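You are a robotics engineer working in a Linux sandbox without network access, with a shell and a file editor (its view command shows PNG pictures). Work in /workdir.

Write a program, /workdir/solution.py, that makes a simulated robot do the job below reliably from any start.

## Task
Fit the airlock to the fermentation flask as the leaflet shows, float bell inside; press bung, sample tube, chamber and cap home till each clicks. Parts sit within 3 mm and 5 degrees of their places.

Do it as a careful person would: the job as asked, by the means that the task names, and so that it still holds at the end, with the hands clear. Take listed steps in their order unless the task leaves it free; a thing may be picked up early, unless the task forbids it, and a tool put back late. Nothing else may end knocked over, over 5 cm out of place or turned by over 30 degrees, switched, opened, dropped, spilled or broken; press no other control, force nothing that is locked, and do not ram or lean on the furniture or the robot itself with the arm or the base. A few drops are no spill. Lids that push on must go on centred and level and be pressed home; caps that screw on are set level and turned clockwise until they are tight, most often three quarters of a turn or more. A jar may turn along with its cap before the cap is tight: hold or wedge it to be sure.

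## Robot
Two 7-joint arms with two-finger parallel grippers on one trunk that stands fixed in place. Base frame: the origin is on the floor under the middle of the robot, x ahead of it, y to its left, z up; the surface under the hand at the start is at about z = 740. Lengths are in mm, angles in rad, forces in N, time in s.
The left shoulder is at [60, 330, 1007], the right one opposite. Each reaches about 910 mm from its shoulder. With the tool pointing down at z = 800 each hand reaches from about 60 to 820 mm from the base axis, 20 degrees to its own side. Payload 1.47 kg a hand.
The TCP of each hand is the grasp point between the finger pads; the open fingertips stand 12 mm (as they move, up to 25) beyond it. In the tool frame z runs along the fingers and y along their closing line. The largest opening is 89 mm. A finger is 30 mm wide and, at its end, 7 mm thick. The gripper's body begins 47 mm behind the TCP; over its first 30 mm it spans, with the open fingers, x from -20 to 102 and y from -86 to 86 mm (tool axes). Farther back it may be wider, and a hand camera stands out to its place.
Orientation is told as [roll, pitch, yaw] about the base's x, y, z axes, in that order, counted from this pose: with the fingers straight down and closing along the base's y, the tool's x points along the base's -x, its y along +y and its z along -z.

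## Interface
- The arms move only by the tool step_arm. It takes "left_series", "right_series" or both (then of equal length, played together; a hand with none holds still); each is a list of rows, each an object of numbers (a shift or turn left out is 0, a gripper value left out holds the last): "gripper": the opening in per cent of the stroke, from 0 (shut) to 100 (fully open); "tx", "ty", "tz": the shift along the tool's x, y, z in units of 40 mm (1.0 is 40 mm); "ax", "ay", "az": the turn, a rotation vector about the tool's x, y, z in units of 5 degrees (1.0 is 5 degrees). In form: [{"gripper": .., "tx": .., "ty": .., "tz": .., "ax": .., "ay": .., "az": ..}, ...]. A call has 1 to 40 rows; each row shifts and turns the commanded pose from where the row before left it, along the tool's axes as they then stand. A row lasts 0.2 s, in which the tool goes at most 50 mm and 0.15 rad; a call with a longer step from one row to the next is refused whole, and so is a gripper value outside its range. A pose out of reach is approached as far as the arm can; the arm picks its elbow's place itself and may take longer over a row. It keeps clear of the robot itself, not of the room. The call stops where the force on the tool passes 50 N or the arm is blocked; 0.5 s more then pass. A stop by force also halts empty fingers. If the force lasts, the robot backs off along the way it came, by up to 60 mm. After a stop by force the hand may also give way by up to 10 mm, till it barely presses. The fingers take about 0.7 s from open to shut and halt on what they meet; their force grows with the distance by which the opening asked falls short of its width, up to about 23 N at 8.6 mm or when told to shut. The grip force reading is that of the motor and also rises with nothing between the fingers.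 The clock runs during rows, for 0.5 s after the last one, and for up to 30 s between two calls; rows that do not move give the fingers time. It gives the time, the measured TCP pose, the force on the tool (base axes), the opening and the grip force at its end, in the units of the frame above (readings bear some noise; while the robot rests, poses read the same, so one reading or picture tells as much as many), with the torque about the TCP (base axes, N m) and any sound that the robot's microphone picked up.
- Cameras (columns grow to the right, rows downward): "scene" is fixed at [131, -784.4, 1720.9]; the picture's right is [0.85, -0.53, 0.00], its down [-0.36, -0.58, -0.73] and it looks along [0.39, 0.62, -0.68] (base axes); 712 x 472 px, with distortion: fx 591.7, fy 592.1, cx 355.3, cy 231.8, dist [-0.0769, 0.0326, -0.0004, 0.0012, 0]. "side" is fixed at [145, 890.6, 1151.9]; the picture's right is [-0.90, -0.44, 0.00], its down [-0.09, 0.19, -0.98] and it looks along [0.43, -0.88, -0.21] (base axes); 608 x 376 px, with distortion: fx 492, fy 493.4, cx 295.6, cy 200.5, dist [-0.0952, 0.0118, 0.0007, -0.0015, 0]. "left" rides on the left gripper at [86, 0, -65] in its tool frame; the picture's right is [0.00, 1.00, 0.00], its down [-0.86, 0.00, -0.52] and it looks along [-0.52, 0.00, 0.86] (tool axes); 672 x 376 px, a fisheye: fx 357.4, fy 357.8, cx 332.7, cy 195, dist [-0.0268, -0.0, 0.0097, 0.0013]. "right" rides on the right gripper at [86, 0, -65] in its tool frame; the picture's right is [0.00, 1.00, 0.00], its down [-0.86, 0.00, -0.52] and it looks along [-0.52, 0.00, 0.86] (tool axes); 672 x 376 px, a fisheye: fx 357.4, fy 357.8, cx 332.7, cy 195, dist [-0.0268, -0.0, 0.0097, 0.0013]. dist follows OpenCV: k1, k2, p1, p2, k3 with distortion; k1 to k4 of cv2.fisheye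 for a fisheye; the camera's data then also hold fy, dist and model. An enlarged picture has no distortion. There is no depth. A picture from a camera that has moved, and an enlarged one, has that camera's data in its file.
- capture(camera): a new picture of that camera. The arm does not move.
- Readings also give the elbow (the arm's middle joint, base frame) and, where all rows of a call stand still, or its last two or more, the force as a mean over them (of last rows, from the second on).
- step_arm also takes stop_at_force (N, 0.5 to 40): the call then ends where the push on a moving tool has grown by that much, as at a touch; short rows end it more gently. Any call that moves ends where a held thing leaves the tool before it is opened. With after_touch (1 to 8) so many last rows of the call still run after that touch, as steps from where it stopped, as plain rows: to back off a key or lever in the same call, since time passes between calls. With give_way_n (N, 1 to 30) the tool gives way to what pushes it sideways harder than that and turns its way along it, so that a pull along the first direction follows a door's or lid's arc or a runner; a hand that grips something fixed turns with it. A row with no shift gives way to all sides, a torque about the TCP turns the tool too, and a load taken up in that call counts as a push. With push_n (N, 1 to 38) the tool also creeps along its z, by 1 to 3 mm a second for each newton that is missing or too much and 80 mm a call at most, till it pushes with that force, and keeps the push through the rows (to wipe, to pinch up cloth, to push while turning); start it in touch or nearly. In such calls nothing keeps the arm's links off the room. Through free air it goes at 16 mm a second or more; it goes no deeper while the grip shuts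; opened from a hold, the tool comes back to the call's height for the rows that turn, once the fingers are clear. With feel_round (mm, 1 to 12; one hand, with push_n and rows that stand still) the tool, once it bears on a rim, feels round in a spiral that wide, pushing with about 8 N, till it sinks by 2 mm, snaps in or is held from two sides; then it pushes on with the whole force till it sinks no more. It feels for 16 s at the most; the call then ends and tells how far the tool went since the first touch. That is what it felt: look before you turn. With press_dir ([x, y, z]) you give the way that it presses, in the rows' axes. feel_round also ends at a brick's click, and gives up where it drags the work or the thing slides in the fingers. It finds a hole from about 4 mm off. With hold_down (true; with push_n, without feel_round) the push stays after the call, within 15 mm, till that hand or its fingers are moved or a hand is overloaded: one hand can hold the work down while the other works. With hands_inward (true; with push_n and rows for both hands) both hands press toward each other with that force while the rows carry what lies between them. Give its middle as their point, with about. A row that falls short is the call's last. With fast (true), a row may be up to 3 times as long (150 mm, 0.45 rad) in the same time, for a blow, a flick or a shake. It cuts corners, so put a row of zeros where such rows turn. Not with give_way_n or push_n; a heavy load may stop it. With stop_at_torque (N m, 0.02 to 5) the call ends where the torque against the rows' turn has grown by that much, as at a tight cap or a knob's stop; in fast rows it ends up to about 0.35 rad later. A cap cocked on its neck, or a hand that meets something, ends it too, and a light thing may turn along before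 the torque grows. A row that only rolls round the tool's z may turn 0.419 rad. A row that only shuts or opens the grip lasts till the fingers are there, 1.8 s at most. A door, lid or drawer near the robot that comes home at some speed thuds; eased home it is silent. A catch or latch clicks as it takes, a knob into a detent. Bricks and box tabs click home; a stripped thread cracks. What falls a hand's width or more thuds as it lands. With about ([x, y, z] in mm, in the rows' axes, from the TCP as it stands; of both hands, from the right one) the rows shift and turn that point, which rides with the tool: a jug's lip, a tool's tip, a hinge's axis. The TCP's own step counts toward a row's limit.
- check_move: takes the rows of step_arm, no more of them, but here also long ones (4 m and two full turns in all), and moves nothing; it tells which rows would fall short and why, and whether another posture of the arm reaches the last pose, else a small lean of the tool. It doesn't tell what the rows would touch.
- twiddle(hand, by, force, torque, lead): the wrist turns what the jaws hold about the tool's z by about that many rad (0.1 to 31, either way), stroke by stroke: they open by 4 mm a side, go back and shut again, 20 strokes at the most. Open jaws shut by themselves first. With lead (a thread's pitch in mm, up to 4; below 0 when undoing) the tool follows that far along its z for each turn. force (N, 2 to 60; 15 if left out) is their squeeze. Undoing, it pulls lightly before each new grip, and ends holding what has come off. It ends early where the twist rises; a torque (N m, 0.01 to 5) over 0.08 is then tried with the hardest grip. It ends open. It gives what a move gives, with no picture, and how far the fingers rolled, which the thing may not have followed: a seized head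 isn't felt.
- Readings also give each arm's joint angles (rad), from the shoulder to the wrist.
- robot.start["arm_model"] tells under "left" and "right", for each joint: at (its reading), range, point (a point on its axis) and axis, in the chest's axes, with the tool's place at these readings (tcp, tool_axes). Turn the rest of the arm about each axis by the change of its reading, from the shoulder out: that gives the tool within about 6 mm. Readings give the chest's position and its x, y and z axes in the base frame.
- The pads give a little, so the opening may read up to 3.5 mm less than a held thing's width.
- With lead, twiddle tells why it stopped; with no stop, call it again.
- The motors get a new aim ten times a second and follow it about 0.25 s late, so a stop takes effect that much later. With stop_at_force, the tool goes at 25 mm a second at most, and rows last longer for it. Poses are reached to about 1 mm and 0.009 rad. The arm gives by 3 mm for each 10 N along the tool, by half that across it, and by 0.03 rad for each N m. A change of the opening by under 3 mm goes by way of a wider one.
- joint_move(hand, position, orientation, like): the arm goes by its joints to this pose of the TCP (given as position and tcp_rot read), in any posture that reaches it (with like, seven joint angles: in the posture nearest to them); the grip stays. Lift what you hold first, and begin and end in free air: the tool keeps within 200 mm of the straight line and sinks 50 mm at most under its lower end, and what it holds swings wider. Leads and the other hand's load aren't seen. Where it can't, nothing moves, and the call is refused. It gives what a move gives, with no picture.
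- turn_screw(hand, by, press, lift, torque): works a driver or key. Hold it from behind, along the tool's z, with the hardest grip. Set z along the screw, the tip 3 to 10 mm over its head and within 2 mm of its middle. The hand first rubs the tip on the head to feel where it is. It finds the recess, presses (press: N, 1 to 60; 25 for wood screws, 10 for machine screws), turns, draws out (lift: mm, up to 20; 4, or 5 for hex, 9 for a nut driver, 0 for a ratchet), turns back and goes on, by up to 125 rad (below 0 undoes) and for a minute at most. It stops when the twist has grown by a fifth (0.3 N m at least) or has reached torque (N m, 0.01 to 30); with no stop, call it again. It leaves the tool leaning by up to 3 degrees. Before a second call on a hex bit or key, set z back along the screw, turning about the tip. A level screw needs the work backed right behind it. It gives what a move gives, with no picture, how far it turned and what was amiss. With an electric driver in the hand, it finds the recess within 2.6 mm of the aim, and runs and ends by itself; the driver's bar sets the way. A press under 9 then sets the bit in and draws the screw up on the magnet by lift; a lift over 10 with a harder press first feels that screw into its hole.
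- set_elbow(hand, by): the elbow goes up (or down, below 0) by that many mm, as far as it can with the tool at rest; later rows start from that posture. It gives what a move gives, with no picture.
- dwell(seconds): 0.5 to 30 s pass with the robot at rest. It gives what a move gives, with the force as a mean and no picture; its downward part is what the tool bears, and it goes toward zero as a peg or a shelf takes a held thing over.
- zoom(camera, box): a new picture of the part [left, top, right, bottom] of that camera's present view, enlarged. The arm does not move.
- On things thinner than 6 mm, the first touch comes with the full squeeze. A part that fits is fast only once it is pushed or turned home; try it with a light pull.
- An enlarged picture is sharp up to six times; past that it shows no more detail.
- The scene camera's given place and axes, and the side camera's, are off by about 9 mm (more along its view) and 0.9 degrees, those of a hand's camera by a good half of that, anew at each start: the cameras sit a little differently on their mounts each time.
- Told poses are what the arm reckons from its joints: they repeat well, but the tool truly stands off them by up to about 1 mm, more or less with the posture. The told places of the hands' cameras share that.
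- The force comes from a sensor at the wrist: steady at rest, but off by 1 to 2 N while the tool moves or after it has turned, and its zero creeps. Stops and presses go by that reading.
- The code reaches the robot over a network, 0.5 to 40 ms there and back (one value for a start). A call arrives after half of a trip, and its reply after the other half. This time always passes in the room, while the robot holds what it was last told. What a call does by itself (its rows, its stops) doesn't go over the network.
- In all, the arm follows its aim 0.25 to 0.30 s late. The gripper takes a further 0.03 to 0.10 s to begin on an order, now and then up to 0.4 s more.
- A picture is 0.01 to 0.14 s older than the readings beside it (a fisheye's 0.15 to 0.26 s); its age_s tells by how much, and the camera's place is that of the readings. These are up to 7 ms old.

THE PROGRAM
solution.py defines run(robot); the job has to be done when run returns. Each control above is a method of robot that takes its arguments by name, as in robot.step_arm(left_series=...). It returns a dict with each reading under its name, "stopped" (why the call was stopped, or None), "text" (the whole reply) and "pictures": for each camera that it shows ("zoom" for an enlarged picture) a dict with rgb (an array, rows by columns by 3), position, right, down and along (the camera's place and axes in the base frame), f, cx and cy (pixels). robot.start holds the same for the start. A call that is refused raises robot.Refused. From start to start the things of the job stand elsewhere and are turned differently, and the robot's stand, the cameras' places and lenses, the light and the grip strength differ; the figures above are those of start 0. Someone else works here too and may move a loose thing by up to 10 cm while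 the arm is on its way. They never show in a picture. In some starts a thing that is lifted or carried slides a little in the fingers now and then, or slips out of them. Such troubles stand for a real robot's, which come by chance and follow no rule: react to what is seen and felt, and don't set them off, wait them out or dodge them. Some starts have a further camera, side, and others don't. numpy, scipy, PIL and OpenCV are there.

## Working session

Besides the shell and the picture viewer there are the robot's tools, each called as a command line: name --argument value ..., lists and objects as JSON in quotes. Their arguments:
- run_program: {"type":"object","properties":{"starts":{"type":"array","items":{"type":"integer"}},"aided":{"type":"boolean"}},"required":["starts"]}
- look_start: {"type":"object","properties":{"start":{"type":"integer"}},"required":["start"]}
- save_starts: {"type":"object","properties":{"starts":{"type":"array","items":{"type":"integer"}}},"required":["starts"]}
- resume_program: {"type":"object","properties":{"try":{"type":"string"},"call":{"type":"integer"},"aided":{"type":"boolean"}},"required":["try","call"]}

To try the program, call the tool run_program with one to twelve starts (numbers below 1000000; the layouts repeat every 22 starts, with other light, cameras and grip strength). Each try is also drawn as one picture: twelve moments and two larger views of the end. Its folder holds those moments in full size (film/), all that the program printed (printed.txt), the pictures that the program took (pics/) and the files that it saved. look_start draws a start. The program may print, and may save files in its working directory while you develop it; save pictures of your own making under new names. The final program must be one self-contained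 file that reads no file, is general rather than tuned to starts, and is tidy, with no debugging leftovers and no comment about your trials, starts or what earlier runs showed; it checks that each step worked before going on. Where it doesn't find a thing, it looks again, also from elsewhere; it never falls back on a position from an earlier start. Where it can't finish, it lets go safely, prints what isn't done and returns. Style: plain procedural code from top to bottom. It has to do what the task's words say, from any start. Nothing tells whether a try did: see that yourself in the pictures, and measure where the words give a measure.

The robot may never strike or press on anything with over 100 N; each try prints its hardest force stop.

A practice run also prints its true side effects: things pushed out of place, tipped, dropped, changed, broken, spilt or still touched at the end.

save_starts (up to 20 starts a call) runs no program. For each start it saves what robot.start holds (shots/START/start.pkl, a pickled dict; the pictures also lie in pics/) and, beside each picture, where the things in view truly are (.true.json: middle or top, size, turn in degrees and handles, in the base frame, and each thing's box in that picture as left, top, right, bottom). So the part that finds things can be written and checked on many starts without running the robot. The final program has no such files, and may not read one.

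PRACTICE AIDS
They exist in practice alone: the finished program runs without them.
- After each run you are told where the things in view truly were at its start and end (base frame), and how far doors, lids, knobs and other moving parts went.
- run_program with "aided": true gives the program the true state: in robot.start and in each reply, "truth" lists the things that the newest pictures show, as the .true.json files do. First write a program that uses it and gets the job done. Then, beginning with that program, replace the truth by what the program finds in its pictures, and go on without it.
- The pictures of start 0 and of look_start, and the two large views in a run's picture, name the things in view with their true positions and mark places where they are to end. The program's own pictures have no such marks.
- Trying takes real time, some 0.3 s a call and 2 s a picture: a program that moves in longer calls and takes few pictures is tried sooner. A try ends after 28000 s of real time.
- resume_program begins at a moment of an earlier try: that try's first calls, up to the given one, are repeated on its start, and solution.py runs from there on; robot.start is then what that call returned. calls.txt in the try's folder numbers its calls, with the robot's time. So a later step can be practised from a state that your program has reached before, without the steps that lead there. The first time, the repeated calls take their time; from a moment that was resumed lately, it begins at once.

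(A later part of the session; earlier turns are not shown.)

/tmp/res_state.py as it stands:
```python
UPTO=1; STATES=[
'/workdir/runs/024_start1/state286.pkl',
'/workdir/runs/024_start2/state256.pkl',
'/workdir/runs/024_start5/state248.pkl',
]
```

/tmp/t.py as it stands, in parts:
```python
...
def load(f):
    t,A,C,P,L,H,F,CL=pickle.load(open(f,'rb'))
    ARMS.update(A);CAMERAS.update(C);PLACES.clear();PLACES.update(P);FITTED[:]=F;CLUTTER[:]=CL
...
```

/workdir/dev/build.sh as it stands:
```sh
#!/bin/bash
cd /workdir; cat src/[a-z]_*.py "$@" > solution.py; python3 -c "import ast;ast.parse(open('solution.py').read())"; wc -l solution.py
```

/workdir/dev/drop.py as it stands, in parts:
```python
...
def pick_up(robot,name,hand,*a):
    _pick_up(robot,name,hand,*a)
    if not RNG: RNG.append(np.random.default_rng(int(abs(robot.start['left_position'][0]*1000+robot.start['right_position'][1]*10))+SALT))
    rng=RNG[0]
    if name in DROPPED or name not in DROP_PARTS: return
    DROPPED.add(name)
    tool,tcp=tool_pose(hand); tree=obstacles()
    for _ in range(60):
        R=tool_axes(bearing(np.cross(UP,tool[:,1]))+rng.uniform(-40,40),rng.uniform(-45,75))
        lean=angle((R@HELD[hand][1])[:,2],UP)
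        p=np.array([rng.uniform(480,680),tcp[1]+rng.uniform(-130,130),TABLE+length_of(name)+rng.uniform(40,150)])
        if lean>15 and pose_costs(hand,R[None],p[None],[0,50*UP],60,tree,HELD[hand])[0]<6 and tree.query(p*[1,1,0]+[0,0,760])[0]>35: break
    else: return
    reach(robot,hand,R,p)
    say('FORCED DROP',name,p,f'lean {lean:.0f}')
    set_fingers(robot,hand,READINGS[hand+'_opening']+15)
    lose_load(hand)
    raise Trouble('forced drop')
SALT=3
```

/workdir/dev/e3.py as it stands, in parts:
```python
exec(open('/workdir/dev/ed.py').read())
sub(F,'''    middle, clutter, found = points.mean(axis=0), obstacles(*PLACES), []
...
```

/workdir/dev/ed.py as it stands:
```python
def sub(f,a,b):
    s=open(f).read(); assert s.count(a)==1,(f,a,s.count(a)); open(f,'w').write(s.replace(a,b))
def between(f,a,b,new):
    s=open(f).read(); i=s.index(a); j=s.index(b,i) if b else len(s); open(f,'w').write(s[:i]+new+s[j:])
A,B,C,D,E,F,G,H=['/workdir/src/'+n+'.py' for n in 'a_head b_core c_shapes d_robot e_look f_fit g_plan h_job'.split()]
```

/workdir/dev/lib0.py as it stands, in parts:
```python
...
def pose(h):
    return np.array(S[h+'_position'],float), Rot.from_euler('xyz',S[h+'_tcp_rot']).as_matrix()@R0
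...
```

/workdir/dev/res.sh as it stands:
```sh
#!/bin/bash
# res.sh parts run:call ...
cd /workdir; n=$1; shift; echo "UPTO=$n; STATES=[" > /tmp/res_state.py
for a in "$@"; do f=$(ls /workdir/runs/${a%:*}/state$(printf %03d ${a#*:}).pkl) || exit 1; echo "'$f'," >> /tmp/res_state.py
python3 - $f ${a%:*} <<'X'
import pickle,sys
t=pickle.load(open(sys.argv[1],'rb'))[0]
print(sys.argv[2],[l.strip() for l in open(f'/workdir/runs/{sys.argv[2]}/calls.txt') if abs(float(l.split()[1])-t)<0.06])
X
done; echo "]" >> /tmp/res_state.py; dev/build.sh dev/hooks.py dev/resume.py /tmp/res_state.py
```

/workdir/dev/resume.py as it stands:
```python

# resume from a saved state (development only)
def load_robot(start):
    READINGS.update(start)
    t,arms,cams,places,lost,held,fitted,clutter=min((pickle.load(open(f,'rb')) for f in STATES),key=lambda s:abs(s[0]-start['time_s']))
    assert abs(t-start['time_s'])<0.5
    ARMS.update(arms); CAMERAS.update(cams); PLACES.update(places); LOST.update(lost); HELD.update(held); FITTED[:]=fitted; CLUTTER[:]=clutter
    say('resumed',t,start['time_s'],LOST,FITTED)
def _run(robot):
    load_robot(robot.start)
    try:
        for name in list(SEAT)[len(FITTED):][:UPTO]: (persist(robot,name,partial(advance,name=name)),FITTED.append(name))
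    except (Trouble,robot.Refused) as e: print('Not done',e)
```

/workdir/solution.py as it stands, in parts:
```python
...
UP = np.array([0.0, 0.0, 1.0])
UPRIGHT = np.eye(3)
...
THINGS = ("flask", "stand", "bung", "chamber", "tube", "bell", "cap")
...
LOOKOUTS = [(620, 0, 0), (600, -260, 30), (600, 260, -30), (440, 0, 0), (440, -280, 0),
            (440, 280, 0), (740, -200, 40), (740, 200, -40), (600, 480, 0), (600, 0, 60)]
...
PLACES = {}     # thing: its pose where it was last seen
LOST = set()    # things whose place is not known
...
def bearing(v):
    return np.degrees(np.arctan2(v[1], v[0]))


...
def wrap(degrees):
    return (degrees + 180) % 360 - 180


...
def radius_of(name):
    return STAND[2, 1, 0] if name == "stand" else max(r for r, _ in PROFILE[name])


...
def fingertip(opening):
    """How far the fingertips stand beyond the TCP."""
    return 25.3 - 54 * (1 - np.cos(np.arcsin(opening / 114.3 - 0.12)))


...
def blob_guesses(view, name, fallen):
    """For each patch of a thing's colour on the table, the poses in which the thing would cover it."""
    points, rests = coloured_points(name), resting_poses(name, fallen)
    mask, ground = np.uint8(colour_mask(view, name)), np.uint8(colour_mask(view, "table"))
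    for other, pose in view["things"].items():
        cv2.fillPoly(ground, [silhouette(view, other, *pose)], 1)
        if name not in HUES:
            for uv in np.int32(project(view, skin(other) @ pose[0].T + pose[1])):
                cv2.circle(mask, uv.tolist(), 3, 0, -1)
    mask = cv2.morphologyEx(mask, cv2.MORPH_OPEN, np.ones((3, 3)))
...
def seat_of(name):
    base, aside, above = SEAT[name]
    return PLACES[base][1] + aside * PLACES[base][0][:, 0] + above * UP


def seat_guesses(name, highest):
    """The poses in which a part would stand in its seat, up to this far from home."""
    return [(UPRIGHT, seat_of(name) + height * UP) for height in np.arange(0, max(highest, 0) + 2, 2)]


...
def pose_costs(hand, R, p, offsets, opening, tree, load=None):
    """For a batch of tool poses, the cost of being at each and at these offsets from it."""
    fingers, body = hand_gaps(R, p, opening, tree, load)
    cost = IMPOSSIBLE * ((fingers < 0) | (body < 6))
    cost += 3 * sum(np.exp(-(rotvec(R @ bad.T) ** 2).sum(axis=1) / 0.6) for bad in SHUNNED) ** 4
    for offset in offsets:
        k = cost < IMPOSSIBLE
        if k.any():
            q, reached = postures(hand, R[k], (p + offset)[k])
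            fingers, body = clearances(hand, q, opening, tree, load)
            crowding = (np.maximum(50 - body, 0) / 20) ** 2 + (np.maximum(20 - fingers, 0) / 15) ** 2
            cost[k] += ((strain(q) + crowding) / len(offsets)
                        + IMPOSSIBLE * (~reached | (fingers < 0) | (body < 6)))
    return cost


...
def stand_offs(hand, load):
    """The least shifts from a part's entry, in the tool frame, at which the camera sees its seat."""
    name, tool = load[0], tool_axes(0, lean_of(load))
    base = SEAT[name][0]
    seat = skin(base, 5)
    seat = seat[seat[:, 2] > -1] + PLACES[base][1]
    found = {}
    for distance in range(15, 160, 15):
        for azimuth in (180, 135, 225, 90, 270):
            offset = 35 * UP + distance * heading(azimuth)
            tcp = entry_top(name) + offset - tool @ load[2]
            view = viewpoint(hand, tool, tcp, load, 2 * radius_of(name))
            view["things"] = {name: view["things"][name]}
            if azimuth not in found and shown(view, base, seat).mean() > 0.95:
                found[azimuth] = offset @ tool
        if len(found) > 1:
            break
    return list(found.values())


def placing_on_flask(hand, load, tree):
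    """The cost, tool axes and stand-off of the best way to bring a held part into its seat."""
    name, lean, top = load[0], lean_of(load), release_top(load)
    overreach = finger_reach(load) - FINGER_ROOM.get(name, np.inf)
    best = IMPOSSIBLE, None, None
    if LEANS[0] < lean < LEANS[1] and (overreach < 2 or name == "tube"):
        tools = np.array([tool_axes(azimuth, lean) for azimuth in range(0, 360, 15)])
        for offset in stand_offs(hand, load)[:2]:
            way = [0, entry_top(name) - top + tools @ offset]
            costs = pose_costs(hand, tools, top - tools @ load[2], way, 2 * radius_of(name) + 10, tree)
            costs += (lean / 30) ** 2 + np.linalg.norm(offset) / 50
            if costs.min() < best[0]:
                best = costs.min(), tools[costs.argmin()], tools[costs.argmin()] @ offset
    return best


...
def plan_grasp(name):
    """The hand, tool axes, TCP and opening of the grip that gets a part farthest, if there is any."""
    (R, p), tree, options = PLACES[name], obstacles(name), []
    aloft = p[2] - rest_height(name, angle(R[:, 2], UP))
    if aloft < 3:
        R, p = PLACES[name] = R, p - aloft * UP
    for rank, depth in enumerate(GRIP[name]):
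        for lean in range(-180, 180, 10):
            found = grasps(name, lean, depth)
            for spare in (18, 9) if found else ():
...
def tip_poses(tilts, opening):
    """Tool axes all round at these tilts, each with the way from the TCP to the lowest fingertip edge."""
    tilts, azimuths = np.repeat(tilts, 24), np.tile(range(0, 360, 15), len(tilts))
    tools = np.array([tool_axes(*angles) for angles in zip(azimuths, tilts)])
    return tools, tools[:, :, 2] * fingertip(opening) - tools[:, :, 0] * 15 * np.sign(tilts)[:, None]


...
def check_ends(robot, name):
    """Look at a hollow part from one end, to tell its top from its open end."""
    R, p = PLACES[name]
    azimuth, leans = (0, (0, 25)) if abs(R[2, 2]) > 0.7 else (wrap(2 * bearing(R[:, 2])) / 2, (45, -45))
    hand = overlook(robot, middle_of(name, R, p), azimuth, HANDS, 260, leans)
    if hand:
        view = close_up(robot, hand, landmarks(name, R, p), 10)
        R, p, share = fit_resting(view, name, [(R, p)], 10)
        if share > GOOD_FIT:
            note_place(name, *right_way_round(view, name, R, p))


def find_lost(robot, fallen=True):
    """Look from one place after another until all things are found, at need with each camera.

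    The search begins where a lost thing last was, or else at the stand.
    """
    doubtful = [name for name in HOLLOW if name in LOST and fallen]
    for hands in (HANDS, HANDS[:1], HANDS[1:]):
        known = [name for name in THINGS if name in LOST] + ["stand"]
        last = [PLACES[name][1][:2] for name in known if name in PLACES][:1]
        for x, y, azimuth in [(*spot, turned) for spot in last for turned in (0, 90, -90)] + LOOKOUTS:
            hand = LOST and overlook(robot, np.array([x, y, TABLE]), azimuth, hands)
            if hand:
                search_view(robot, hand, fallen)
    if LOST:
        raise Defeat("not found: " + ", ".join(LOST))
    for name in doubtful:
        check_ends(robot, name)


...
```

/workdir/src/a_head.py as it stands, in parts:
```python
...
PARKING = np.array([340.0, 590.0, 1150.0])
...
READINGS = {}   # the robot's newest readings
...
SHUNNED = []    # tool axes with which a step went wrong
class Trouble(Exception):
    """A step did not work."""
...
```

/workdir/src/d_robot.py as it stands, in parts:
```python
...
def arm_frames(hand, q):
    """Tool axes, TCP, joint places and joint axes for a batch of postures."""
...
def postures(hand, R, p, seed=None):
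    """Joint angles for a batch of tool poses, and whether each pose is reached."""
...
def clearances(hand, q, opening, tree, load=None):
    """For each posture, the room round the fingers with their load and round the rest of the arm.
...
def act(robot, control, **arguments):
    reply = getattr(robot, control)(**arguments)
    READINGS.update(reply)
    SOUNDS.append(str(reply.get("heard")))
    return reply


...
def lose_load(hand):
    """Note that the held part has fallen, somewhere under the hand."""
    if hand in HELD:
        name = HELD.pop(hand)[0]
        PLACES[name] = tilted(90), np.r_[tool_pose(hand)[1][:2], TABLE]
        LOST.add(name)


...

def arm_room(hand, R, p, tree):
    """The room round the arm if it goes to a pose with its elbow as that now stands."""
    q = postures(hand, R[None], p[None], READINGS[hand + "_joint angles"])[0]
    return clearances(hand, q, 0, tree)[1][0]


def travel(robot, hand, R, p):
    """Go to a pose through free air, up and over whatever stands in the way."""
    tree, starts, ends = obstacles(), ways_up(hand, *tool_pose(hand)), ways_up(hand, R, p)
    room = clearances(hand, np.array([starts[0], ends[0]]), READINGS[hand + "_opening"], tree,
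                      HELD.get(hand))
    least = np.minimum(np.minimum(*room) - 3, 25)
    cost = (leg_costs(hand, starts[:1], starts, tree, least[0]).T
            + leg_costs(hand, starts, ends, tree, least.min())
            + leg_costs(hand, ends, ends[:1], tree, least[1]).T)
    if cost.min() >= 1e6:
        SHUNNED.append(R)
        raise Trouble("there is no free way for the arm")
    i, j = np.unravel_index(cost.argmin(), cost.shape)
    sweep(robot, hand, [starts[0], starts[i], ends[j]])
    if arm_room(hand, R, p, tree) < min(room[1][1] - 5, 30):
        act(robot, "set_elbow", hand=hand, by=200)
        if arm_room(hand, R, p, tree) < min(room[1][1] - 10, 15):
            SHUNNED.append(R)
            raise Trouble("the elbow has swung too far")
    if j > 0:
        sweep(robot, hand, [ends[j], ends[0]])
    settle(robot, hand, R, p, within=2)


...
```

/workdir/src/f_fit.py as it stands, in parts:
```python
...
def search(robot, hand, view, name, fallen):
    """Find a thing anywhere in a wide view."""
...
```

```bash
cd /workdir && cat > dev/e4.py <<'EOF'
exec(open('/workdir/dev/ed.py').read())
between(D,'def arm_room','def travel','''def mind_elbow(robot, hand, R, p, tree):
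    """The arm picks its own elbow. Lift it if it would sag or crowd things on going to a pose."""
    for most_sag, least_room, last in ((50, 30, False), (120, 15, True)):
        q = np.vstack([postures(hand, R[None], p[None], seed)[0]
                       for seed in (None, READINGS[hand + "_joint angles"])])
        planned, room = clearances(hand, q, 0, tree)[1]
        sag = -np.diff(arm_frames(hand, q)[2][:, 3, 2])[0]
        if (sag < most_sag or p[2] >= PARKING[2]) and room > min(planned - least_room / 3, least_room):
            return
        if not last:
            act(robot, "set_elbow", hand=hand, by=200)
    SHUNNED.append(R)
    raise Trouble("the elbow has swung too far")


''')
EOF
cat > dev/e4.py <<'EOF'
exec(open('/workdir/dev/ed.py').read())
between(D,'def arm_room','def travel','''def elbow_fits(hand, R, p, tree, most_sag, least_room):
    """Whether the elbow, which the arm places itself, stands about as planned for a pose."""
    q = np.vstack([postures(hand, R[None], p[None], seed)[0]
                   for seed in (None, READINGS[hand + "_joint angles"])])
    heights, room = arm_frames(hand, q)[2][:, 3, 2], clearances(hand, q, 0, tree)[1]
    return heights[0] - heights[1] < most_sag and room[1] > min(room[0] - 8, least_room)


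''')
sub(D,'''    if arm_room(hand, R, p, tree) < min(room[1][1] - 5, 30):
        act(robot, "set_elbow", hand=hand, by=200)
        if arm_room(hand, R, p, tree) < min(room[1][1] - 10, 15):
''','''    if not elbow_fits(hand, R, p, tree, 60, 30):
        act(robot, "set_elbow", hand=hand, by=200)
        if not elbow_fits(hand, R, p, tree, 140, 15):
''')
sub(D,'''                lose_load(hand)
            raise Trouble(stopped)
''','''                lose_load(hand)
            else:
                SHUNNED.append(poses[-1][0])
            raise Trouble(stopped)
''')
EOF
python3 dev/e4.py; sed -i 's/except (Trouble,robot.Refused) as e/except Defeat as e/' dev/resume.py; dev/res.sh 1 039_start226:132
```

```text
039_start226 ['132 219.7 s step_arm']
1777 solution.py
```

resume_program --try "runs/039_start226" --call 132 --aided true

```text
start 226: the program ran to its end; ended at 305 s after 54 calls; force stops 0; side effects: none; picture: runs/040_start226/film.png
truly, at the start (base frame, mm): fermentation flask middle [701.0, 40.0, 822.0], turned -63.0 degrees; float bell middle [533.0, 25.0, 757.0], turned -91.0 degrees; silicone bung middle [416.0, 216.0, 756.0], turned -133.0 degrees; sample tube middle [632.0, -211.0, 825.0], turned -110.0 degrees; airlock chamber middle [608.0, -277.0, 909.0], turned -110.0 degrees; airlock cap middle [464.0, -105.0, 746.0], turned -164.0 degrees
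truly, at the end (base frame, mm): fermentation flask middle [701.0, 40.0, 822.0], turned -63.0 degrees; float bell middle [533.0, 25.0, 757.0], turned -91.0 degrees; silicone bung middle [701.0, 40.0, 905.0], turned -153.0 degrees; sample tube middle [712.0, 46.0, 871.0], turned 83.0 degrees; airlock chamber middle [607.0, -277.0, 909.0], turned -110.0 degrees; airlock cap middle [464.0, -105.0, 746.0], turned -164.0 degrees; airlock leaflet middle [929.0, 102.0, 873.0], turned -86.0 degrees; tube stand middle [620.0, -244.0, 807.0], turned -110.0 degrees
RESULT ['bung', 'tube']
```

```bash
cd /workdir && grep -E "SWEEP|set_elbow|HEARD|TROUBLE" runs/040_start226/log.txt | cut -c1-200; awk 'length>100{print FILENAME": "FNR": "length}' src/*.py; python3 -m pyflakes --version 2>/dev/null; python3 -m flake8 --version 2>/dev/null
```

```text
[224|2]    SWEEP right from [0.3 0.7 0.  0.9 0.1 1.6 1.3] to [ 0.4  0.1 -0.   1.9 -0.3  0.7  0.6] is [-0.4  0.1  0.9  1.9 -0.4  0.8  0.6] aim [ 629.4 -129.1 1070. ] miss [ 0.8 -0.9  0.2] 0
[231|10]    SWEEP right from [ 0.4  0.1 -0.   1.9 -0.3  0.7  0.6] to [ 0.3  0.1 -0.   1.9 -0.3  0.7  0.5] is [-0.5  0.1  0.8  1.9 -0.4  0.7  0.6] aim [ 642.9 -158.5 1070. ] miss [-0.1  0.2  0.4] 0
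[235|13]    SWEEP right from [ 0.3  0.1 -0.   1.9 -0.3  0.7  0.5] to [0.  1.  0.  0.9 0.3 1.4 1.1] is [-0.2  1.1  0.6  0.9 -0.2  1.4  1.3] aim [ 722.7 -232.4  845.7] miss [ 0.4  0.5 -0.9] 0
[257|27]    SWEEP right from [0.1 1.  0.  1.  0.3 1.3 1.1] to [ 0.1  0.4  0.   1.6  1.3  1.3 -1.9] is [-0.9  1.3  1.7  1.7 -0.3  0.8 -1.1] aim [ 626.   -61.8 1086.3] miss [-0.6 -1.2  0.9] 0
[259|28]     set_elbow right [-0.4  0.4  0.6  1.6  1.1  1.2 -1.9]
[294|45]    SWEEP left from [-0.7 -0.4 -0.   2.  -0.   1.4  0. ] to [ 0.4  0.4  0.   1.2  0.   1.2 -0.1] is [ 0.   0.5  0.5  1.2 -0.2  1.3  0. ] aim [ 655.3   69.1 1089.3] miss [-0.2 -0.  -0.4] 0
[302|51]    HEARD snap
src/f_fit.py: 91: 103
src/f_fit.py: 134: 102
src/g_plan.py: 15: 101
src/g_plan.py: 68: 101
src/g_plan.py: 96: 103
src/g_plan.py: 175: 102
src/g_plan.py: 211: 106
src/g_plan.py: 214: 101
src/h_job.py: 17: 104
src/h_job.py: 35: 102
```

```bash
cd /workdir && cat > dev/e5.py <<'EOF'
exec(open('/workdir/dev/ed.py').read())
sub(F,'''"""For each patch of a thing's colour on the table, the poses in which the thing would cover it."""''','''"""For each patch of a thing's colour on the table, the poses in which it would cover that."""''')
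sub(F,'''    return [(UPRIGHT, seat_of(name) + height * UP) for height in np.arange(0, max(highest, 0) + 2, 2)]''','''    return [(UPRIGHT, seat_of(name) + rise * UP) for rise in np.arange(0, max(highest, 0) + 2, 2)]''')
sub(G,'''            crowding = (np.maximum(50 - body, 0) / 20) ** 2 + (np.maximum(20 - fingers, 0) / 15) ** 2
''','''            crowding = ((np.maximum(50 - body, 0) / 20) ** 2
                        + (np.maximum(20 - fingers, 0) / 15) ** 2)
''')
sub(G,'''"""The least shifts from a part's entry, in the tool frame, at which the camera sees its seat."""''','''"""The least shifts from a part's entry, in the tool frame, that let the camera see its seat."""''')
sub(G,'''            costs = pose_costs(hand, tools, top - tools @ load[2], way, 2 * radius_of(name) + 10, tree)
''','''            tcps = top - tools @ load[2]
            costs = pose_costs(hand, tools, tcps, way, 2 * radius_of(name) + 10, tree)
''')
sub(G,'''"""The hand, tool axes, TCP and opening of the grip that gets a part farthest, if there is any."""''','''"""The hand, tool axes, TCP and opening of the grip that gets a part farthest, if any does."""''')
sub(G,'''"""Tool axes all round at these tilts, each with the way from the TCP to the lowest fingertip edge."""''','''"""Tool axes all round at these tilts, each with the way from the TCP to its lowest edge."""''')
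sub(G,'''    return tools, tools[:, :, 2] * fingertip(opening) - tools[:, :, 0] * 15 * np.sign(tilts)[:, None]
''','''    aside = 15 * np.sign(tilts)[:, None] * tools[:, :, 0]
    return tools, fingertip(opening) * tools[:, :, 2] - aside
''')
sub(H,'''    azimuth, leans = (0, (0, 25)) if abs(R[2, 2]) > 0.7 else (wrap(2 * bearing(R[:, 2])) / 2, (45, -45))
''','''    azimuth, leans = 0, (0, 25)
    if abs(R[2, 2]) < 0.7:
        azimuth, leans = wrap(2 * bearing(R[:, 2])) / 2, (45, -45)
''')
sub(H,'''        known = [name for name in THINGS if name in LOST] + ["stand"]
        last = [PLACES[name][1][:2] for name in known if name in PLACES][:1]
        for x, y, azimuth in [(*spot, turned) for spot in last for turned in (0, 90, -90)] + LOOKOUTS:
''','''        clues = [name for name in THINGS if name in LOST] + ["stand"]
        spots = [PLACES[name][1][:2] for name in clues if name in PLACES]
        nearby = [(*spot, azimuth) for spot in spots[:1] for azimuth in (0, 90, -90)]
        for x, y, azimuth in nearby + LOOKOUTS:
''')
EOF
python3 dev/e5.py; dev/build.sh; awk 'length>100{print FNR": "length}' solution.py; python3 - <<'EOF'
import ast,re,collections
s=open('/workdir/solution.py').read(); t=ast.parse(s)
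uses=collections.Counter(n.id for n in ast.walk(t) if isinstance(n,ast.Name) and isinstance(n.ctx,ast.Load))
defs=[n.name for n in t.body if isinstance(n,(ast.FunctionDef,ast.ClassDef))]+[x.id for n in t.body if isinstance(n,ast.Assign) for x in ast.walk(n.targets[0]) if isinstance(x,ast.Name)]+[(a.asname or a.name) for n in t.body if isinstance(n,(ast.Import,ast.ImportFrom)) for a in n.names]
print('unused',[d for d in defs if not uses[d]])
import builtins
for f in t.body:
    if isinstance(f,ast.FunctionDef):
        st={n.id for n in ast.walk(f) if isinstance(n,ast.Name) and isinstance(n.ctx,ast.Store)}|{a.arg for n in ast.walk(f) if isinstance(n,ast.arguments) for a in n.args+([n.vararg] if n.vararg else [])+([n.kwarg] if n.kwarg else [])}|{n.name for n in ast.walk(f) if isinstance(n,ast.ExceptHandler)}
        ld={n.id for n in ast.walk(f) if isinstance(n,ast.Name) and isinstance(n.ctx,ast.Load)}
        if st-ld-{'_',None}: print(f.name,'unused local',st-ld-{'_'})
        if ld-st-set(defs)-set(dir(builtins)): print(f.name,'undefined',ld-st-set(defs)-set(dir(builtins)))
print([w for w in ('open(','pickle','truth','imwrite','debug','trial','TODO') if w in s])
EOF
sed -n '/^def travel/,/^def park_pose/p' solution.py; tail -50 solution.py
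```

```text
1659 solution.py
unused ['run']
[]
def travel(robot, hand, R, p):
    """Go to a pose through free air, up and over whatever stands in the way."""
    tree, starts, ends = obstacles(), ways_up(hand, *tool_pose(hand)), ways_up(hand, R, p)
    room = clearances(hand, np.array([starts[0], ends[0]]), READINGS[hand + "_opening"], tree,
                      HELD.get(hand))
    least = np.minimum(np.minimum(*room) - 3, 25)
    cost = (leg_costs(hand, starts[:1], starts, tree, least[0]).T
            + leg_costs(hand, starts, ends, tree, least.min())
            + leg_costs(hand, ends, ends[:1], tree, least[1]).T)
    if cost.min() >= 1e6:
        SHUNNED.append(R)
        raise Trouble("there is no free way for the arm")
    i, j = np.unravel_index(cost.argmin(), cost.shape)
    sweep(robot, hand, [starts[0], starts[i], ends[j]])
    if not elbow_fits(hand, R, p, tree, 60, 30):
        act(robot, "set_elbow", hand=hand, by=200)
        if not elbow_fits(hand, R, p, tree, 140, 15):
            SHUNNED.append(R)
            raise Trouble("the elbow has swung too far")
    if j > 0:
        sweep(robot, hand, [ends[j], ends[0]])
    settle(robot, hand, R, p, within=2)


def back_off(robot, hand):
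    """Raise a hand clear of all on the table, and bring its elbow back if that has swung far."""
    R, p = tool_pose(hand)
    clear = 1130 + (length_of(HELD[hand][0]) / 2 if hand in HELD else 0)
    places = p + np.arange(0, max(clear - p[2], 1), 10)[:, None] * UP
    q, reached = postures(hand, np.tile(R, (len(places), 1, 1)), places)
    k = max(np.cumprod(reached).sum() - 2, 0)
    if k > 0:
        move(robot, hand, R, places[k], 20)
    if places[k, 2] > clear - 40 and np.abs(q[k] - READINGS[hand + "_joint angles"]).max() > 0.8:
        for pose in (tool_pose(hand), park_pose(hand)):
            with suppress(robot.Refused):
                return change_posture(robot, hand, *pose)


def park_pose(hand):
        pick_up(robot, name, *grasp)
    for hand in list(HELD):
        cost, tool, stand_off = placing_on_flask(hand, HELD[hand], obstacles())
        if cost >= IMPOSSIBLE:
            return lay_down(robot, hand)
        line_up(robot, hand, tool, stand_off)
        insert(robot, hand)
    if name != "bell" and not clicked() and in_seat(name):
        press_home(robot, name)
    return in_seat(name) and (name == "bell" or clicked())


def put_away(robot):
    for hand in list(HELD):
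        lay_down(robot, hand)
    for hand in HANDS:
        park(robot, hand)
    return True


def persist(robot, task, step):
    """Repeat a step until it works. If one grip fails again and again, set its part down."""
    SOUNDS.clear()
    SHUNNED.clear()
    failures = 0
    for _ in range(ATTEMPTS):
        failures = failures + 1 if HELD else 0
        try:
            for hand in HANDS:
                back_off(robot, hand)
                if hand in HELD and failures > 2:
                    lay_down(robot, hand)
            if step(robot):
                return
        except (Trouble, robot.Refused) as trouble:
            print(f"{task}: {trouble}")
    raise Defeat(f"{task} failed")


def run(robot):
    load_robot(robot.start)
    try:
        persist(robot, "finding the things", survey)
        for name in SEAT:
            persist(robot, f"fitting the {name}", partial(advance, name=name))
            FITTED.append(name)
    except Defeat as defeat:
        print("Not done:", ", ".join(name for name in SEAT if name not in FITTED), "-", defeat)
    with suppress(Defeat):
        persist(robot, "putting the hands away", put_away)
```

run_program --starts '[5016,5017,5018,5019,5020,5021,5022,5023,5024,5025,5026,5027]'

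```text
start 5016: the program ran to its end; ended at 318 s after 221 calls; force stops 0; side effects: none; picture: runs/041_start5016/film.png
truly, at the start (base frame, mm): fermentation flask middle [541.0, -215.0, 822.0], turned 152.0 degrees; float bell middle [642.0, 46.0, 757.0], turned 11.0 degrees; silicone bung middle [671.0, 136.0, 756.0], turned 34.0 degrees; sample tube middle [709.0, -167.0, 825.0], turned -100.0 degrees; airlock chamber middle [696.0, -236.0, 909.0], turned -100.0 degrees; airlock cap middle [689.0, -84.0, 746.0], turned -94.0 degrees
truly, at the end (base frame, mm): fermentation flask middle [541.0, -215.0, 822.0], turned 152.0 degrees; float bell middle [549.0, -209.0, 978.0], turned -38.0 degrees; silicone bung middle [541.0, -215.0, 905.0], turned 33.0 degrees; sample tube middle [530.0, -222.0, 871.0], turned -29.0 degrees; airlock chamber middle [549.0, -210.0, 955.0], turned -87.0 degrees; airlock cap middle [549.0, -210.0, 1005.0], turned -121.0 degrees
fitting the bung: the bung is not where it was

start 5017: the program ran to its end; ended at 296 s after 225 calls; force stops 0; side effects: none; picture: runs/041_start5017/film.png
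truly, at the start (base frame, mm): fermentation flask middle [712.0, 152.0, 822.0], turned 119.0 degrees; float bell middle [777.0, 324.0, 757.0], turned 44.0 degrees; silicone bung middle [528.0, 127.0, 756.0], turned 102.0 degrees; sample tube middle [603.0, -24.0, 825.0], turned -83.0 degrees; airlock chamber middle [611.0, -93.0, 909.0], turned -83.0 degrees; airlock cap middle [814.0, -198.0, 746.0], turned -171.0 degrees
truly, at the end (base frame, mm): fermentation flask middle [712.0, 152.0, 822.0], turned 119.0 degrees; float bell middle [707.0, 160.0, 978.0], turned 42.0 degrees; silicone bung middle [712.0, 152.0, 905.0], turned 120.0 degrees; sample tube middle [718.0, 141.0, 871.0], turned -46.0 degrees; airlock chamber middle [707.0, 160.0, 955.0], turned -51.0 degrees; airlock cap middle [707.0, 160.0, 1005.0], turned 150.0 degrees

start 5018: the program ran to its end; ended at 290 s after 209 calls; force stops 0; side effects: none; picture: runs/041_start5018/film.png
truly, at the start (base frame, mm): fermentation flask middle [417.0, -159.0, 822.0], turned 13.0 degrees; float bell middle [637.0, 217.0, 757.0], turned 180.0 degrees; silicone bung middle [700.0, -38.0, 756.0], turned 82.0 degrees; sample tube middle [582.0, -200.0, 825.0], turned -52.0 degrees; airlock chamber middle [625.0, -255.0, 909.0], turned -52.0 degrees; airlock cap middle [730.0, -128.0, 746.0], turned 139.0 degrees; tube stand middle [603.0, -227.0, 807.0], turned -52.0 degrees
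truly, at the end (base frame, mm): fermentation flask middle [417.0, -158.0, 822.0], turned 13.0 degrees; float bell middle [417.0, -149.0, 978.0], turned 129.0 degrees; silicone bung middle [417.0, -158.0, 905.0], turned 77.0 degrees; sample tube middle [414.0, -171.0, 871.0], turned -7.0 degrees; airlock chamber middle [419.0, -149.0, 955.0], turned -12.0 degrees; airlock cap middle [419.0, -149.0, 1005.0], turned -161.0 degrees; clamp nut middle [540.0, 615.0, 748.0], turned 0.0 degrees

start 5019: the program ran to its end; ended at 450 s after 302 calls; force stops 0; side effects: none; picture: runs/041_start5019/film.png
truly, at the start (base frame, mm): fermentation flask middle [633.0, 258.0, 822.0], turned -100.0 degrees; float bell middle [793.0, 273.0, 757.0], turned 158.0 degrees; silicone bung middle [464.0, 312.0, 756.0], turned 131.0 degrees; sample tube middle [626.0, -52.0, 825.0], turned -85.0 degrees; airlock chamber middle [631.0, -122.0, 909.0], turned -85.0 degrees; airlock cap middle [792.0, 127.0, 746.0], turned -62.0 degrees
truly, at the end (base frame, mm): fermentation flask middle [633.0, 258.0, 822.0], turned -100.0 degrees; float bell middle [628.0, 266.0, 978.0], turned -101.0 degrees; silicone bung middle [633.0, 258.0, 905.0], turned 119.0 degrees; sample tube middle [639.0, 247.0, 871.0], turned -140.0 degrees; airlock chamber middle [629.0, 267.0, 955.0], turned -45.0 degrees; airlock cap middle [629.0, 267.0, 1005.0], turned -99.0 degrees
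fitting the tube: stopped in row 27 (left hand): the held thing left the tool; the commanded pose is now the measured one
fitting the tube: stopped in row 10 (left hand): the held thing left the tool; the commanded pose is now the measured one
fitting the bell: the bell is not where it was

start 5020: the program ran to its end; ended at 293 s after 221 calls; force stops 0; side effects: none; picture: runs/041_start5020/film.png
truly, at the start (base frame, mm): fermentation flask middle [674.0, 365.0, 822.0], turned -115.0 degrees; float bell middle [476.0, 219.0, 757.0], turned 88.0 degrees; silicone bung middle [623.0, 145.0, 756.0], turned -155.0 degrees; sample tube middle [619.0, -48.0, 825.0], turned -84.0 degrees; airlock chamber middle [627.0, -117.0, 909.0], turned -84.0 degrees; airlock cap middle [737.0, -35.0, 746.0], turned 1.0 degrees
truly, at the end (base frame, mm): fermentation flask middle [674.0, 366.0, 822.0], turned -115.0 degrees; float bell middle [669.0, 357.0, 978.0], turned 99.0 degrees; silicone bung middle [674.0, 366.0, 905.0], turned -122.0 degrees; sample tube middle [681.0, 376.0, 871.0], turned -35.0 degrees; airlock chamber middle [669.0, 357.0, 955.0], turned -36.0 degrees; airlock cap middle [669.0, 357.0, 1005.0], turned 31.0 degrees; gas sachet middle [575.0, 580.0, 792.0], turned -90.0 degrees

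start 5021: the program ran to its end; ended at 392 s after 262 calls; force stops 0; side effects: none; picture: runs/041_start5021/film.png
truly, at the start (base frame, mm): fermentation flask middle [624.0, 16.0, 822.0], turned 102.0 degrees; float bell middle [610.0, 299.0, 757.0], turned -113.0 degrees; silicone bung middle [748.0, 143.0, 756.0], turned 21.0 degrees; sample tube middle [659.0, -154.0, 825.0], turned -96.0 degrees; airlock chamber middle [652.0, -224.0, 909.0], turned -96.0 degrees; airlock cap middle [570.0, 219.0, 746.0], turned 144.0 degrees
truly, at the end (base frame, mm): fermentation flask middle [624.0, 16.0, 822.0], turned 102.0 degrees; float bell middle [619.0, 25.0, 978.0], turned -115.0 degrees; silicone bung middle [624.0, 16.0, 905.0], turned 116.0 degrees; sample tube middle [630.0, 4.0, 871.0], turned 11.0 degrees; airlock chamber middle [620.0, 25.0, 955.0], turned -67.0 degrees; airlock cap middle [620.0, 25.0, 1005.0], turned 121.0 degrees; gas sachet middle [525.0, 480.0, 792.0], turned -90.0 degrees; culture dish middle [515.0, 610.0, 747.0], turned -75.0 degrees; clamp nut middle [490.0, 715.0, 748.0], turned 0.0 degrees
fitting the bung: stopped in row 9 (left hand): the held thing left the tool; the commanded pose is now the measured one

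start 5022: the program ran to its end; ended at 317 s after 225 calls; force stops 0; side effects: none; picture: runs/041_start5022/film.png
truly, at the start (base frame, mm): fermentation flask middle [701.0, 40.0, 822.0], turned -63.0 degrees; float bell middle [533.0, 25.0, 757.0], turned -91.0 degrees; silicone bung middle [416.0, 216.0, 756.0], turned -133.0 degrees; sample tube middle [632.0, -211.0, 825.0], turned -110.0 degrees; airlock chamber middle [608.0, -277.0, 909.0], turned -110.0 degrees; airlock cap middle [464.0, -105.0, 746.0], turned -164.0 degrees
truly, at the end (base frame, mm): fermentation flask middle [701.0, 40.0, 822.0], turned -64.0 degrees; float bell middle [690.0, 41.0, 978.0], turned -133.0 degrees; silicone bung middle [701.0, 40.0, 905.0], turned 167.0 degrees; sample tube middle [713.0, 37.0, 871.0], turned -3.0 degrees; airlock chamber middle [692.0, 42.0, 955.0], turned -76.0 degrees; airlock cap middle [692.0, 42.0, 1005.0], turned -144.0 degrees; gas sachet middle [525.0, 430.0, 792.0], turned -90.0 degrees; clamp nut middle [490.0, 665.0, 748.0], turned 0.0 degrees; culture dish middle [515.0, 560.0, 747.0], turned -75.0 degrees

start 5023: the program ran to its end; ended at 385 s after 268 calls; force stops 0; side effects: none; picture: runs/041_start5023/film.png
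truly, at the start (base frame, mm): fermentation flask middle [722.0, -76.0, 822.0], turned 93.0 degrees; float bell middle [696.0, 33.0, 757.0], turned -133.0 degrees; silicone bung middle [722.0, 220.0, 756.0], turned -171.0 degrees; sample tube middle [666.0, -187.0, 825.0], turned -86.0 degrees; airlock chamber middle [671.0, -257.0, 909.0], turned -86.0 degrees; airlock cap middle [480.0, 46.0, 746.0], turned 179.0 degrees; gas sachet middle [575.0, 380.0, 792.0], turned -90.0 degrees; tube stand middle [668.0, -222.0, 807.0], turned -86.0 degrees
truly, at the end (base frame, mm): fermentation flask middle [722.0, -76.0, 822.0], turned 92.0 degrees; float bell middle [713.0, -70.0, 978.0], turned -79.0 degrees; silicone bung middle [722.0, -76.0, 905.0], turned 148.0 degrees; sample tube middle [732.0, -83.0, 871.0], turned -6.0 degrees; airlock chamber middle [714.0, -71.0, 955.0], turned -90.0 degrees; airlock cap middle [714.0, -71.0, 1005.0], turned 136.0 degrees; clamp nut middle [540.0, 615.0, 748.0], turned 0.0 degrees
fitting the bung: the bung is not where it was

start 5024: the program ran to its end; ended at 306 s after 210 calls; force stops 0; side effects: none; picture: runs/041_start5024/film.png
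truly, at the start (base frame, mm): fermentation flask middle [595.0, 117.0, 822.0], turned -86.0 degrees; float bell middle [554.0, 249.0, 757.0], turned -165.0 degrees; silicone bung middle [670.0, 340.0, 756.0], turned 114.0 degrees; sample tube middle [626.0, -125.0, 825.0], turned -106.0 degrees; airlock chamber middle [606.0, -192.0, 909.0], turned -106.0 degrees; airlock cap middle [683.0, -23.0, 746.0], turned -96.0 degrees; tube stand middle [616.0, -158.0, 807.0], turned -106.0 degrees
truly, at the end (base frame, mm): fermentation flask middle [595.0, 117.0, 822.0], turned -86.0 degrees; float bell middle [597.0, 126.0, 978.0], turned 178.0 degrees; silicone bung middle [595.0, 117.0, 905.0], turned 76.0 degrees; sample tube middle [592.0, 105.0, 871.0], turned 16.0 degrees; airlock chamber middle [598.0, 127.0, 955.0], turned -83.0 degrees; airlock cap middle [598.0, 127.0, 1005.0], turned -34.0 degrees; gas sachet middle [575.0, 530.0, 792.0], turned -90.0 degrees

start 5025: the program ran to its end; ended at 310 s after 225 calls; force stops 0; side effects: none; picture: runs/041_start5025/film.png
truly, at the start (base frame, mm): fermentation flask middle [705.0, -40.0, 822.0], turned 64.0 degrees; float bell middle [565.0, 257.0, 757.0], turned -127.0 degrees; silicone bung middle [510.0, -7.0, 756.0], turned -142.0 degrees; sample tube middle [683.0, -214.0, 825.0], turned -63.0 degrees; airlock chamber middle [715.0, -276.0, 909.0], turned -63.0 degrees; airlock cap middle [716.0, 115.0, 746.0], turned 13.0 degrees
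truly, at the end (base frame, mm): fermentation flask middle [706.0, -40.0, 822.0], turned 64.0 degrees; float bell middle [697.0, -46.0, 978.0], turned -153.0 degrees; silicone bung middle [706.0, -40.0, 905.0], turned -145.0 degrees; sample tube middle [716.0, -32.0, 871.0], turned -7.0 degrees; airlock chamber middle [697.0, -45.0, 955.0], turned -46.0 degrees; airlock cap middle [697.0, -45.0, 1005.0], turned 27.0 degrees
fitting the bung: the bung is not where it was

start 5026: the program ran to its end; ended at 337 s after 231 calls; force stops 0; side effects: none; picture: runs/041_start5026/film.png
truly, at the start (base frame, mm): fermentation flask middle [523.0, -135.0, 822.0], turned -178.0 degrees; float bell middle [784.0, 12.0, 757.0], turned -154.0 degrees; silicone bung middle [584.0, 54.0, 756.0], turned -40.0 degrees; sample tube middle [657.0, -66.0, 825.0], turned -83.0 degrees; airlock chamber middle [665.0, -135.0, 909.0], turned -83.0 degrees; airlock cap middle [740.0, -255.0, 746.0], turned -100.0 degrees; tube stand middle [661.0, -101.0, 807.0], turned -83.0 degrees
truly, at the end (base frame, mm): fermentation flask middle [523.0, -135.0, 822.0], turned -178.0 degrees; float bell middle [525.0, -144.0, 978.0], turned -165.0 degrees; silicone bung middle [523.0, -135.0, 905.0], turned -76.0 degrees; sample tube middle [520.0, -123.0, 871.0], turned -74.0 degrees; airlock chamber middle [526.0, -145.0, 955.0], turned -79.0 degrees; airlock cap middle [526.0, -145.0, 1005.0], turned -67.0 degrees
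fitting the bell: the bell is not where it was

start 5027: the program ran to its end; ended at 366 s after 241 calls; force stops 0; side effects: none; picture: runs/041_start5027/film.png
truly, at the start (base frame, mm): fermentation flask middle [468.0, 97.0, 822.0], turned -133.0 degrees; float bell middle [590.0, -29.0, 757.0], turned -98.0 degrees; silicone bung middle [437.0, -111.0, 756.0], turned 54.0 degrees; sample tube middle [596.0, -147.0, 825.0], turned -103.0 degrees; airlock chamber middle [581.0, -215.0, 909.0], turned -103.0 degrees; airlock cap middle [632.0, 30.0, 746.0], turned -106.0 degrees; tube stand middle [589.0, -181.0, 807.0], turned -103.0 degrees
truly, at the end (base frame, mm): fermentation flask middle [468.0, 97.0, 822.0], turned -133.0 degrees; float bell middle [471.0, 107.0, 978.0], turned -104.0 degrees; silicone bung middle [468.0, 97.0, 905.0], turned 72.0 degrees; sample tube middle [464.0, 85.0, 871.0], turned -80.0 degrees; airlock chamber middle [471.0, 107.0, 955.0], turned -58.0 degrees; airlock cap middle [471.0, 107.0, 1005.0], turned -132.0 degrees; gas sachet middle [525.0, 480.0, 792.0], turned -90.0 degrees; culture dish middle [515.0, 610.0, 747.0], turned -75.0 degrees; clamp nut middle [490.0, 715.0, 748.0], turned 0.0 degrees
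fitting the chamber: stopped in row 13 (right hand): the held thing left the tool; the commanded pose is now the measured one
```

```bash
cd /workdir && for r in 038_start276 039_start234; do n=$(grep -n "persist \['fitting the bell" runs/$r/log.txt | cut -d: -f1); sed -n "$((n-24)),$((n))p" runs/$r/log.txt | grep -v SWEEP | cut -c1-150; grep "plan_grasp \['bell" runs/$r/log.txt | tail -1; echo; done
```

```text
[233|163]       top [677.7 258.8 824. ] F [-0.3  0.   0.2] 20.8
[233|164]    fit49 bell 0.85 n282 [677.8 258.9 823.7] d[ 0.1  0.1 -0.2] tilt 0.5 err [-1.4 -0.2 -0.8] tilt 0 cpu 0.2
[233|164] pick_up ['bell', 'left'] ->  cpu 1.1
[239|167]    fit50 bell 0.85 n282 [ 601.8  100.4 1074.9] d[-0.  0. -0.] tilt 0.5 err [-1.3  0.4 -0.6] tilt 0 cpu 0.2
[239|168]    fit51 chamber 0.85 n533 [ 615.1   93.8 1005.3] d[0.2 1.1 0.1] tilt 0.1 err [-1.1 -0.3 -1.7] tilt 0 cpu 0.2
[239|168]       rest chamber 0.89 [ 615.4   93.7 1005.9] err [-0.9 -0.3 -1.1] tilt 0/0
[240|169]       top [ 603.   102.  1075.9] F [-0.4 -0.3  0.1] 20.8
[240|170]    fit52 bell 0.86 n282 [ 603.   102.  1075.9] d[-0.   0.  -0.1] tilt 0.5 err [-0.9  1.  -0.6] tilt 1 cpu 0.2
[240|171]    fit53 chamber 0.90 n531 [ 615.6   93.7 1006.1] d[0.3 0.  0.1] tilt 0.2 err [-0.6 -0.3 -0.9] tilt 0 cpu 0.1
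[240|171]       rest chamber 0.89 [ 615.7   93.7 1006.3] err [-0.5 -0.4 -0.7] tilt 0/0
[242|172]       top [ 615.    93.3 1075.7] F [ 0.1 -0.1 -0.2] 20.8
[244|173]       top [ 615.9   93.8 1045.8] F [ 0.   0.  -0.1] 20.8
[245|174]       top [ 615.9   93.8 1046.1] F [ 0.   0.2 -0.1] 20.8
[246|175]       top [ 615.2   93.7 1045. ] F [0.4 0.2 0.1] 20.8
[247|176]       top [ 616.6   93.  1044.8] F [0.3 0.1 0.2] 20.8
[248|177]       top [ 615.3   93.7 1045.7] F [ 0.2 -0.1 -0.1] 20.8
[248|177] line_up ['left'] ->  cpu 1.1
[250|178]       top [ 614.5   94.4 1017.8] F [-0.1  0.   0.2] 20.8
[251|179]       top [ 615.7   93.8 1018. ] F [ 0.  -0.1  0. ] 20.8
[254|182]    fit54 bell 0.72 n311 [616.6  93.3 994.4] d[ 0.9 -0.4  0.1] tilt 0.2 err [-1.4  0.2 -1.1] tilt 0 cpu 0.2
[254|182]       rest bell 0.71 [616.8  93.2 994.7] err [-1.3  0.2 -0.8] tilt 0/0
[254|182] insert ['left'] ->  cpu 0.3
[254|182] persist ['fitting the bell'] ->  cpu 3.2
[204|147] plan_grasp ['bell'] -> left az -7 tilt 0 lean -0 reach 10 open 39 cpu 0.6

[638|373]    fit109 bell 0.89 n275 [430.4  30.  823.7] d[0.1 0.6 0.2] tilt 0.7 err [0.2 0.1 0.2] tilt 0 cpu 0.2
[638|373] pick_up ['bell', 'left'] ->  cpu 1.3
[645|376]    fit110 bell 0.81 n267 [ 519.   359.3 1078.4] d[-0.   0.   2.6] tilt 0.4 err [-1.1  0.2 -0.1] tilt 0 cpu 0.2
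[645|377]    fit111 chamber 0.87 n533 [ 534.3  360.3 1006.4] d[0.2 1.4 0.1] tilt 0.2 err [-0.8  0.1 -0.6] tilt 0 cpu 0.2
[645|377]       rest chamber 0.90 [ 534.4  360.2 1006.9] err [-0.6  0.  -0.1] tilt 0/0
[646|378]       top [ 519.1  360.1 1077.9] F [-0.1  0.2  0. ] 20.4
[646|379]    fit112 bell 0.82 n267 [ 519.   360.1 1077.9] d[-0.   0.  -0.1] tilt 0.3 err [-0.9  0.2  0.4] tilt 1 cpu 0.2
[646|380]    fit113 chamber 0.85 n530 [ 534.1  360.1 1007. ] d[-0.4 -0.1  0.1] tilt 0.3 err [-0.9 -0.1 -0. ] tilt 0 cpu 0.2
[646|380]       rest chamber 0.88 [ 534.2  360.1 1007.3] err [-0.8 -0.1  0.3] tilt 0/0
[648|381]       top [ 534.7  360.1 1076.8] F [-0.1 -0.1 -0.1] 20.4
[650|382]       top [ 534.4  360.3 1046. ] F [-0.1  0.   0.1] 20.4
[651|383]       top [ 534.4  360.2 1046.2] F [-0.1 -0.3  0.1] 20.4
[652|384]       top [ 534.1  359.3 1046.3] F [ 0.   0.1 -0.2] 20.4
[653|385]       top [ 534.2  360.4 1046.1] F [0.1 0.  0. ] 20.4
[654|386]       top [ 534.2  360.3 1046.1] F [ 0.1  0.1 -0.1] 20.4
[654|386] line_up ['left'] ->  cpu 1.2
[656|387]       top [ 534.   360.  1021.7] F [ 0.1 -0.2 -0.1] 20.4
[656|388]       top [ 533.8  360.3 1020.4] F [-0.1  0.2 -0.2] 20.4
[657|389]       top [ 533.9  360.2 1021.4] F [ 0.   0.  -0.1] 20.4
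[660|392]    fit114 bell 0.79 n311 [535.8 359.9 995.3] d[ 1.6 -0.3  0. ] tilt 0.3 err [-0.3 -0.2 -0.2] tilt 0 cpu 0.3
[660|392]       rest bell 0.80 [535.9 359.9 995.5] err [-0.2 -0.2 -0. ] tilt 0/0
[660|392] insert ['left'] ->  cpu 0.4
[660|392] persist ['fitting the bell'] ->  cpu 15.2
[615|355] plan_grasp ['bell'] -> left az -36 tilt 0 lean 0 reach 10 open 39 cpu 0.5
```

```bash
cd /workdir && cat > dev/t6.py <<'EOF'
import re,glob,numpy as np
D=[]
for f in sorted(glob.glob('runs/0[123]*_*/log.txt')):
    L=open(f).read().split('\n'); lean=None
    for i,l in enumerate(L):
        m=re.search(r"plan_grasp \['bell'\] -> (\w+) az (\S+) tilt (\S+) lean (\S+) reach (\S+)",l)
        if m: lean=float(m.group(4)); reach=float(m.group(5)); hand=m.group(1)
        if re.search(r"\] insert \[",l) and 'bell' in L[i-1]+L[i-2] and lean is not None:
            for k in (1,2,3):
                m=re.search(r"fit\d+ bell (\S+) n\d+ \[(.*?)\] d\[(.*?)\]",L[i-k])
                if m:
                    d=np.array(m.group(3).split(),float)
                    tops=[re.search(r"top \[(.*?)\]",x) for x in L[i-8:i]]; tops=[np.array(t.group(1).split(),float) for t in tops if t]
                    p=np.array(m.group(2).split(),float)
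                    D.append((f.split('/')[1],hand,lean,reach,np.hypot(*d[:2]),np.hypot(*(p-tops[-1])[:2]) if tops else -1,tops[-1][2]-995 if tops else -1)); break
A=np.array([d[2:] for d in D]); print(len(A)); print('offset pct',np.round(np.percentile(A[:,2],[25,50,75,90,95,100]),1))
for lo,hi in ((-15,5),(5,15),(15,25),(25,80)):
    k=(A[:,0]>lo)&(A[:,0]<=hi)
    if k.any(): print('lean',lo,hi,k.sum(),'offset mean/max',A[k,2].mean().round(2),A[k,2].max().round(1),'moved after release',A[k,3].mean().round(2),'drop',A[k,4].mean().round(0))
for d in sorted(D,key=lambda d:-d[4])[:10]: print(d[:4],np.round(d[4:],1))
EOF
python3 dev/t6.py
```

```text
60
offset pct [0.4 0.7 0.9 1.3 1.6 2.1]
lean -15 5 27 offset mean/max 0.75 2.1 moved after release 0.79 drop 24.0
lean 5 15 20 offset mean/max 0.69 1.6 moved after release 0.62 drop 23.0
lean 15 25 11 offset mean/max 0.58 1.6 moved after release 0.6 drop 23.0
lean 25 80 2 offset mean/max 0.55 0.8 moved after release 0.52 drop 22.0
('024_start11', 'right', -0.0, 10.0) [ 2.1  2.7 22. ]
('039_start234', 'left', 0.0, 10.0) [ 1.6  1.9 26.4]
('022_start6', 'left', 20.0, 10.0) [ 1.6  1.2 22.4]
('031_start16', 'right', 10.0, 10.0) [ 1.6  0.9 23.1]
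('022_start17', 'left', 10.0, 10.0) [ 1.5  1.3 22.4]
('023_start17', 'left', 10.0, 10.0) [ 1.4  1.  22. ]
('038_start290', 'left', -0.0, 10.0) [ 1.3  1.4 22.1]
('031_start12', 'left', -0.0, 10.0) [ 1.2  0.9 23.1]
('038_start118', 'left', -0.0, 10.0) [ 1.1  1.6 23.7]
('038_start240', 'left', 10.0, 10.0) [ 1.   0.5 22.3]
```

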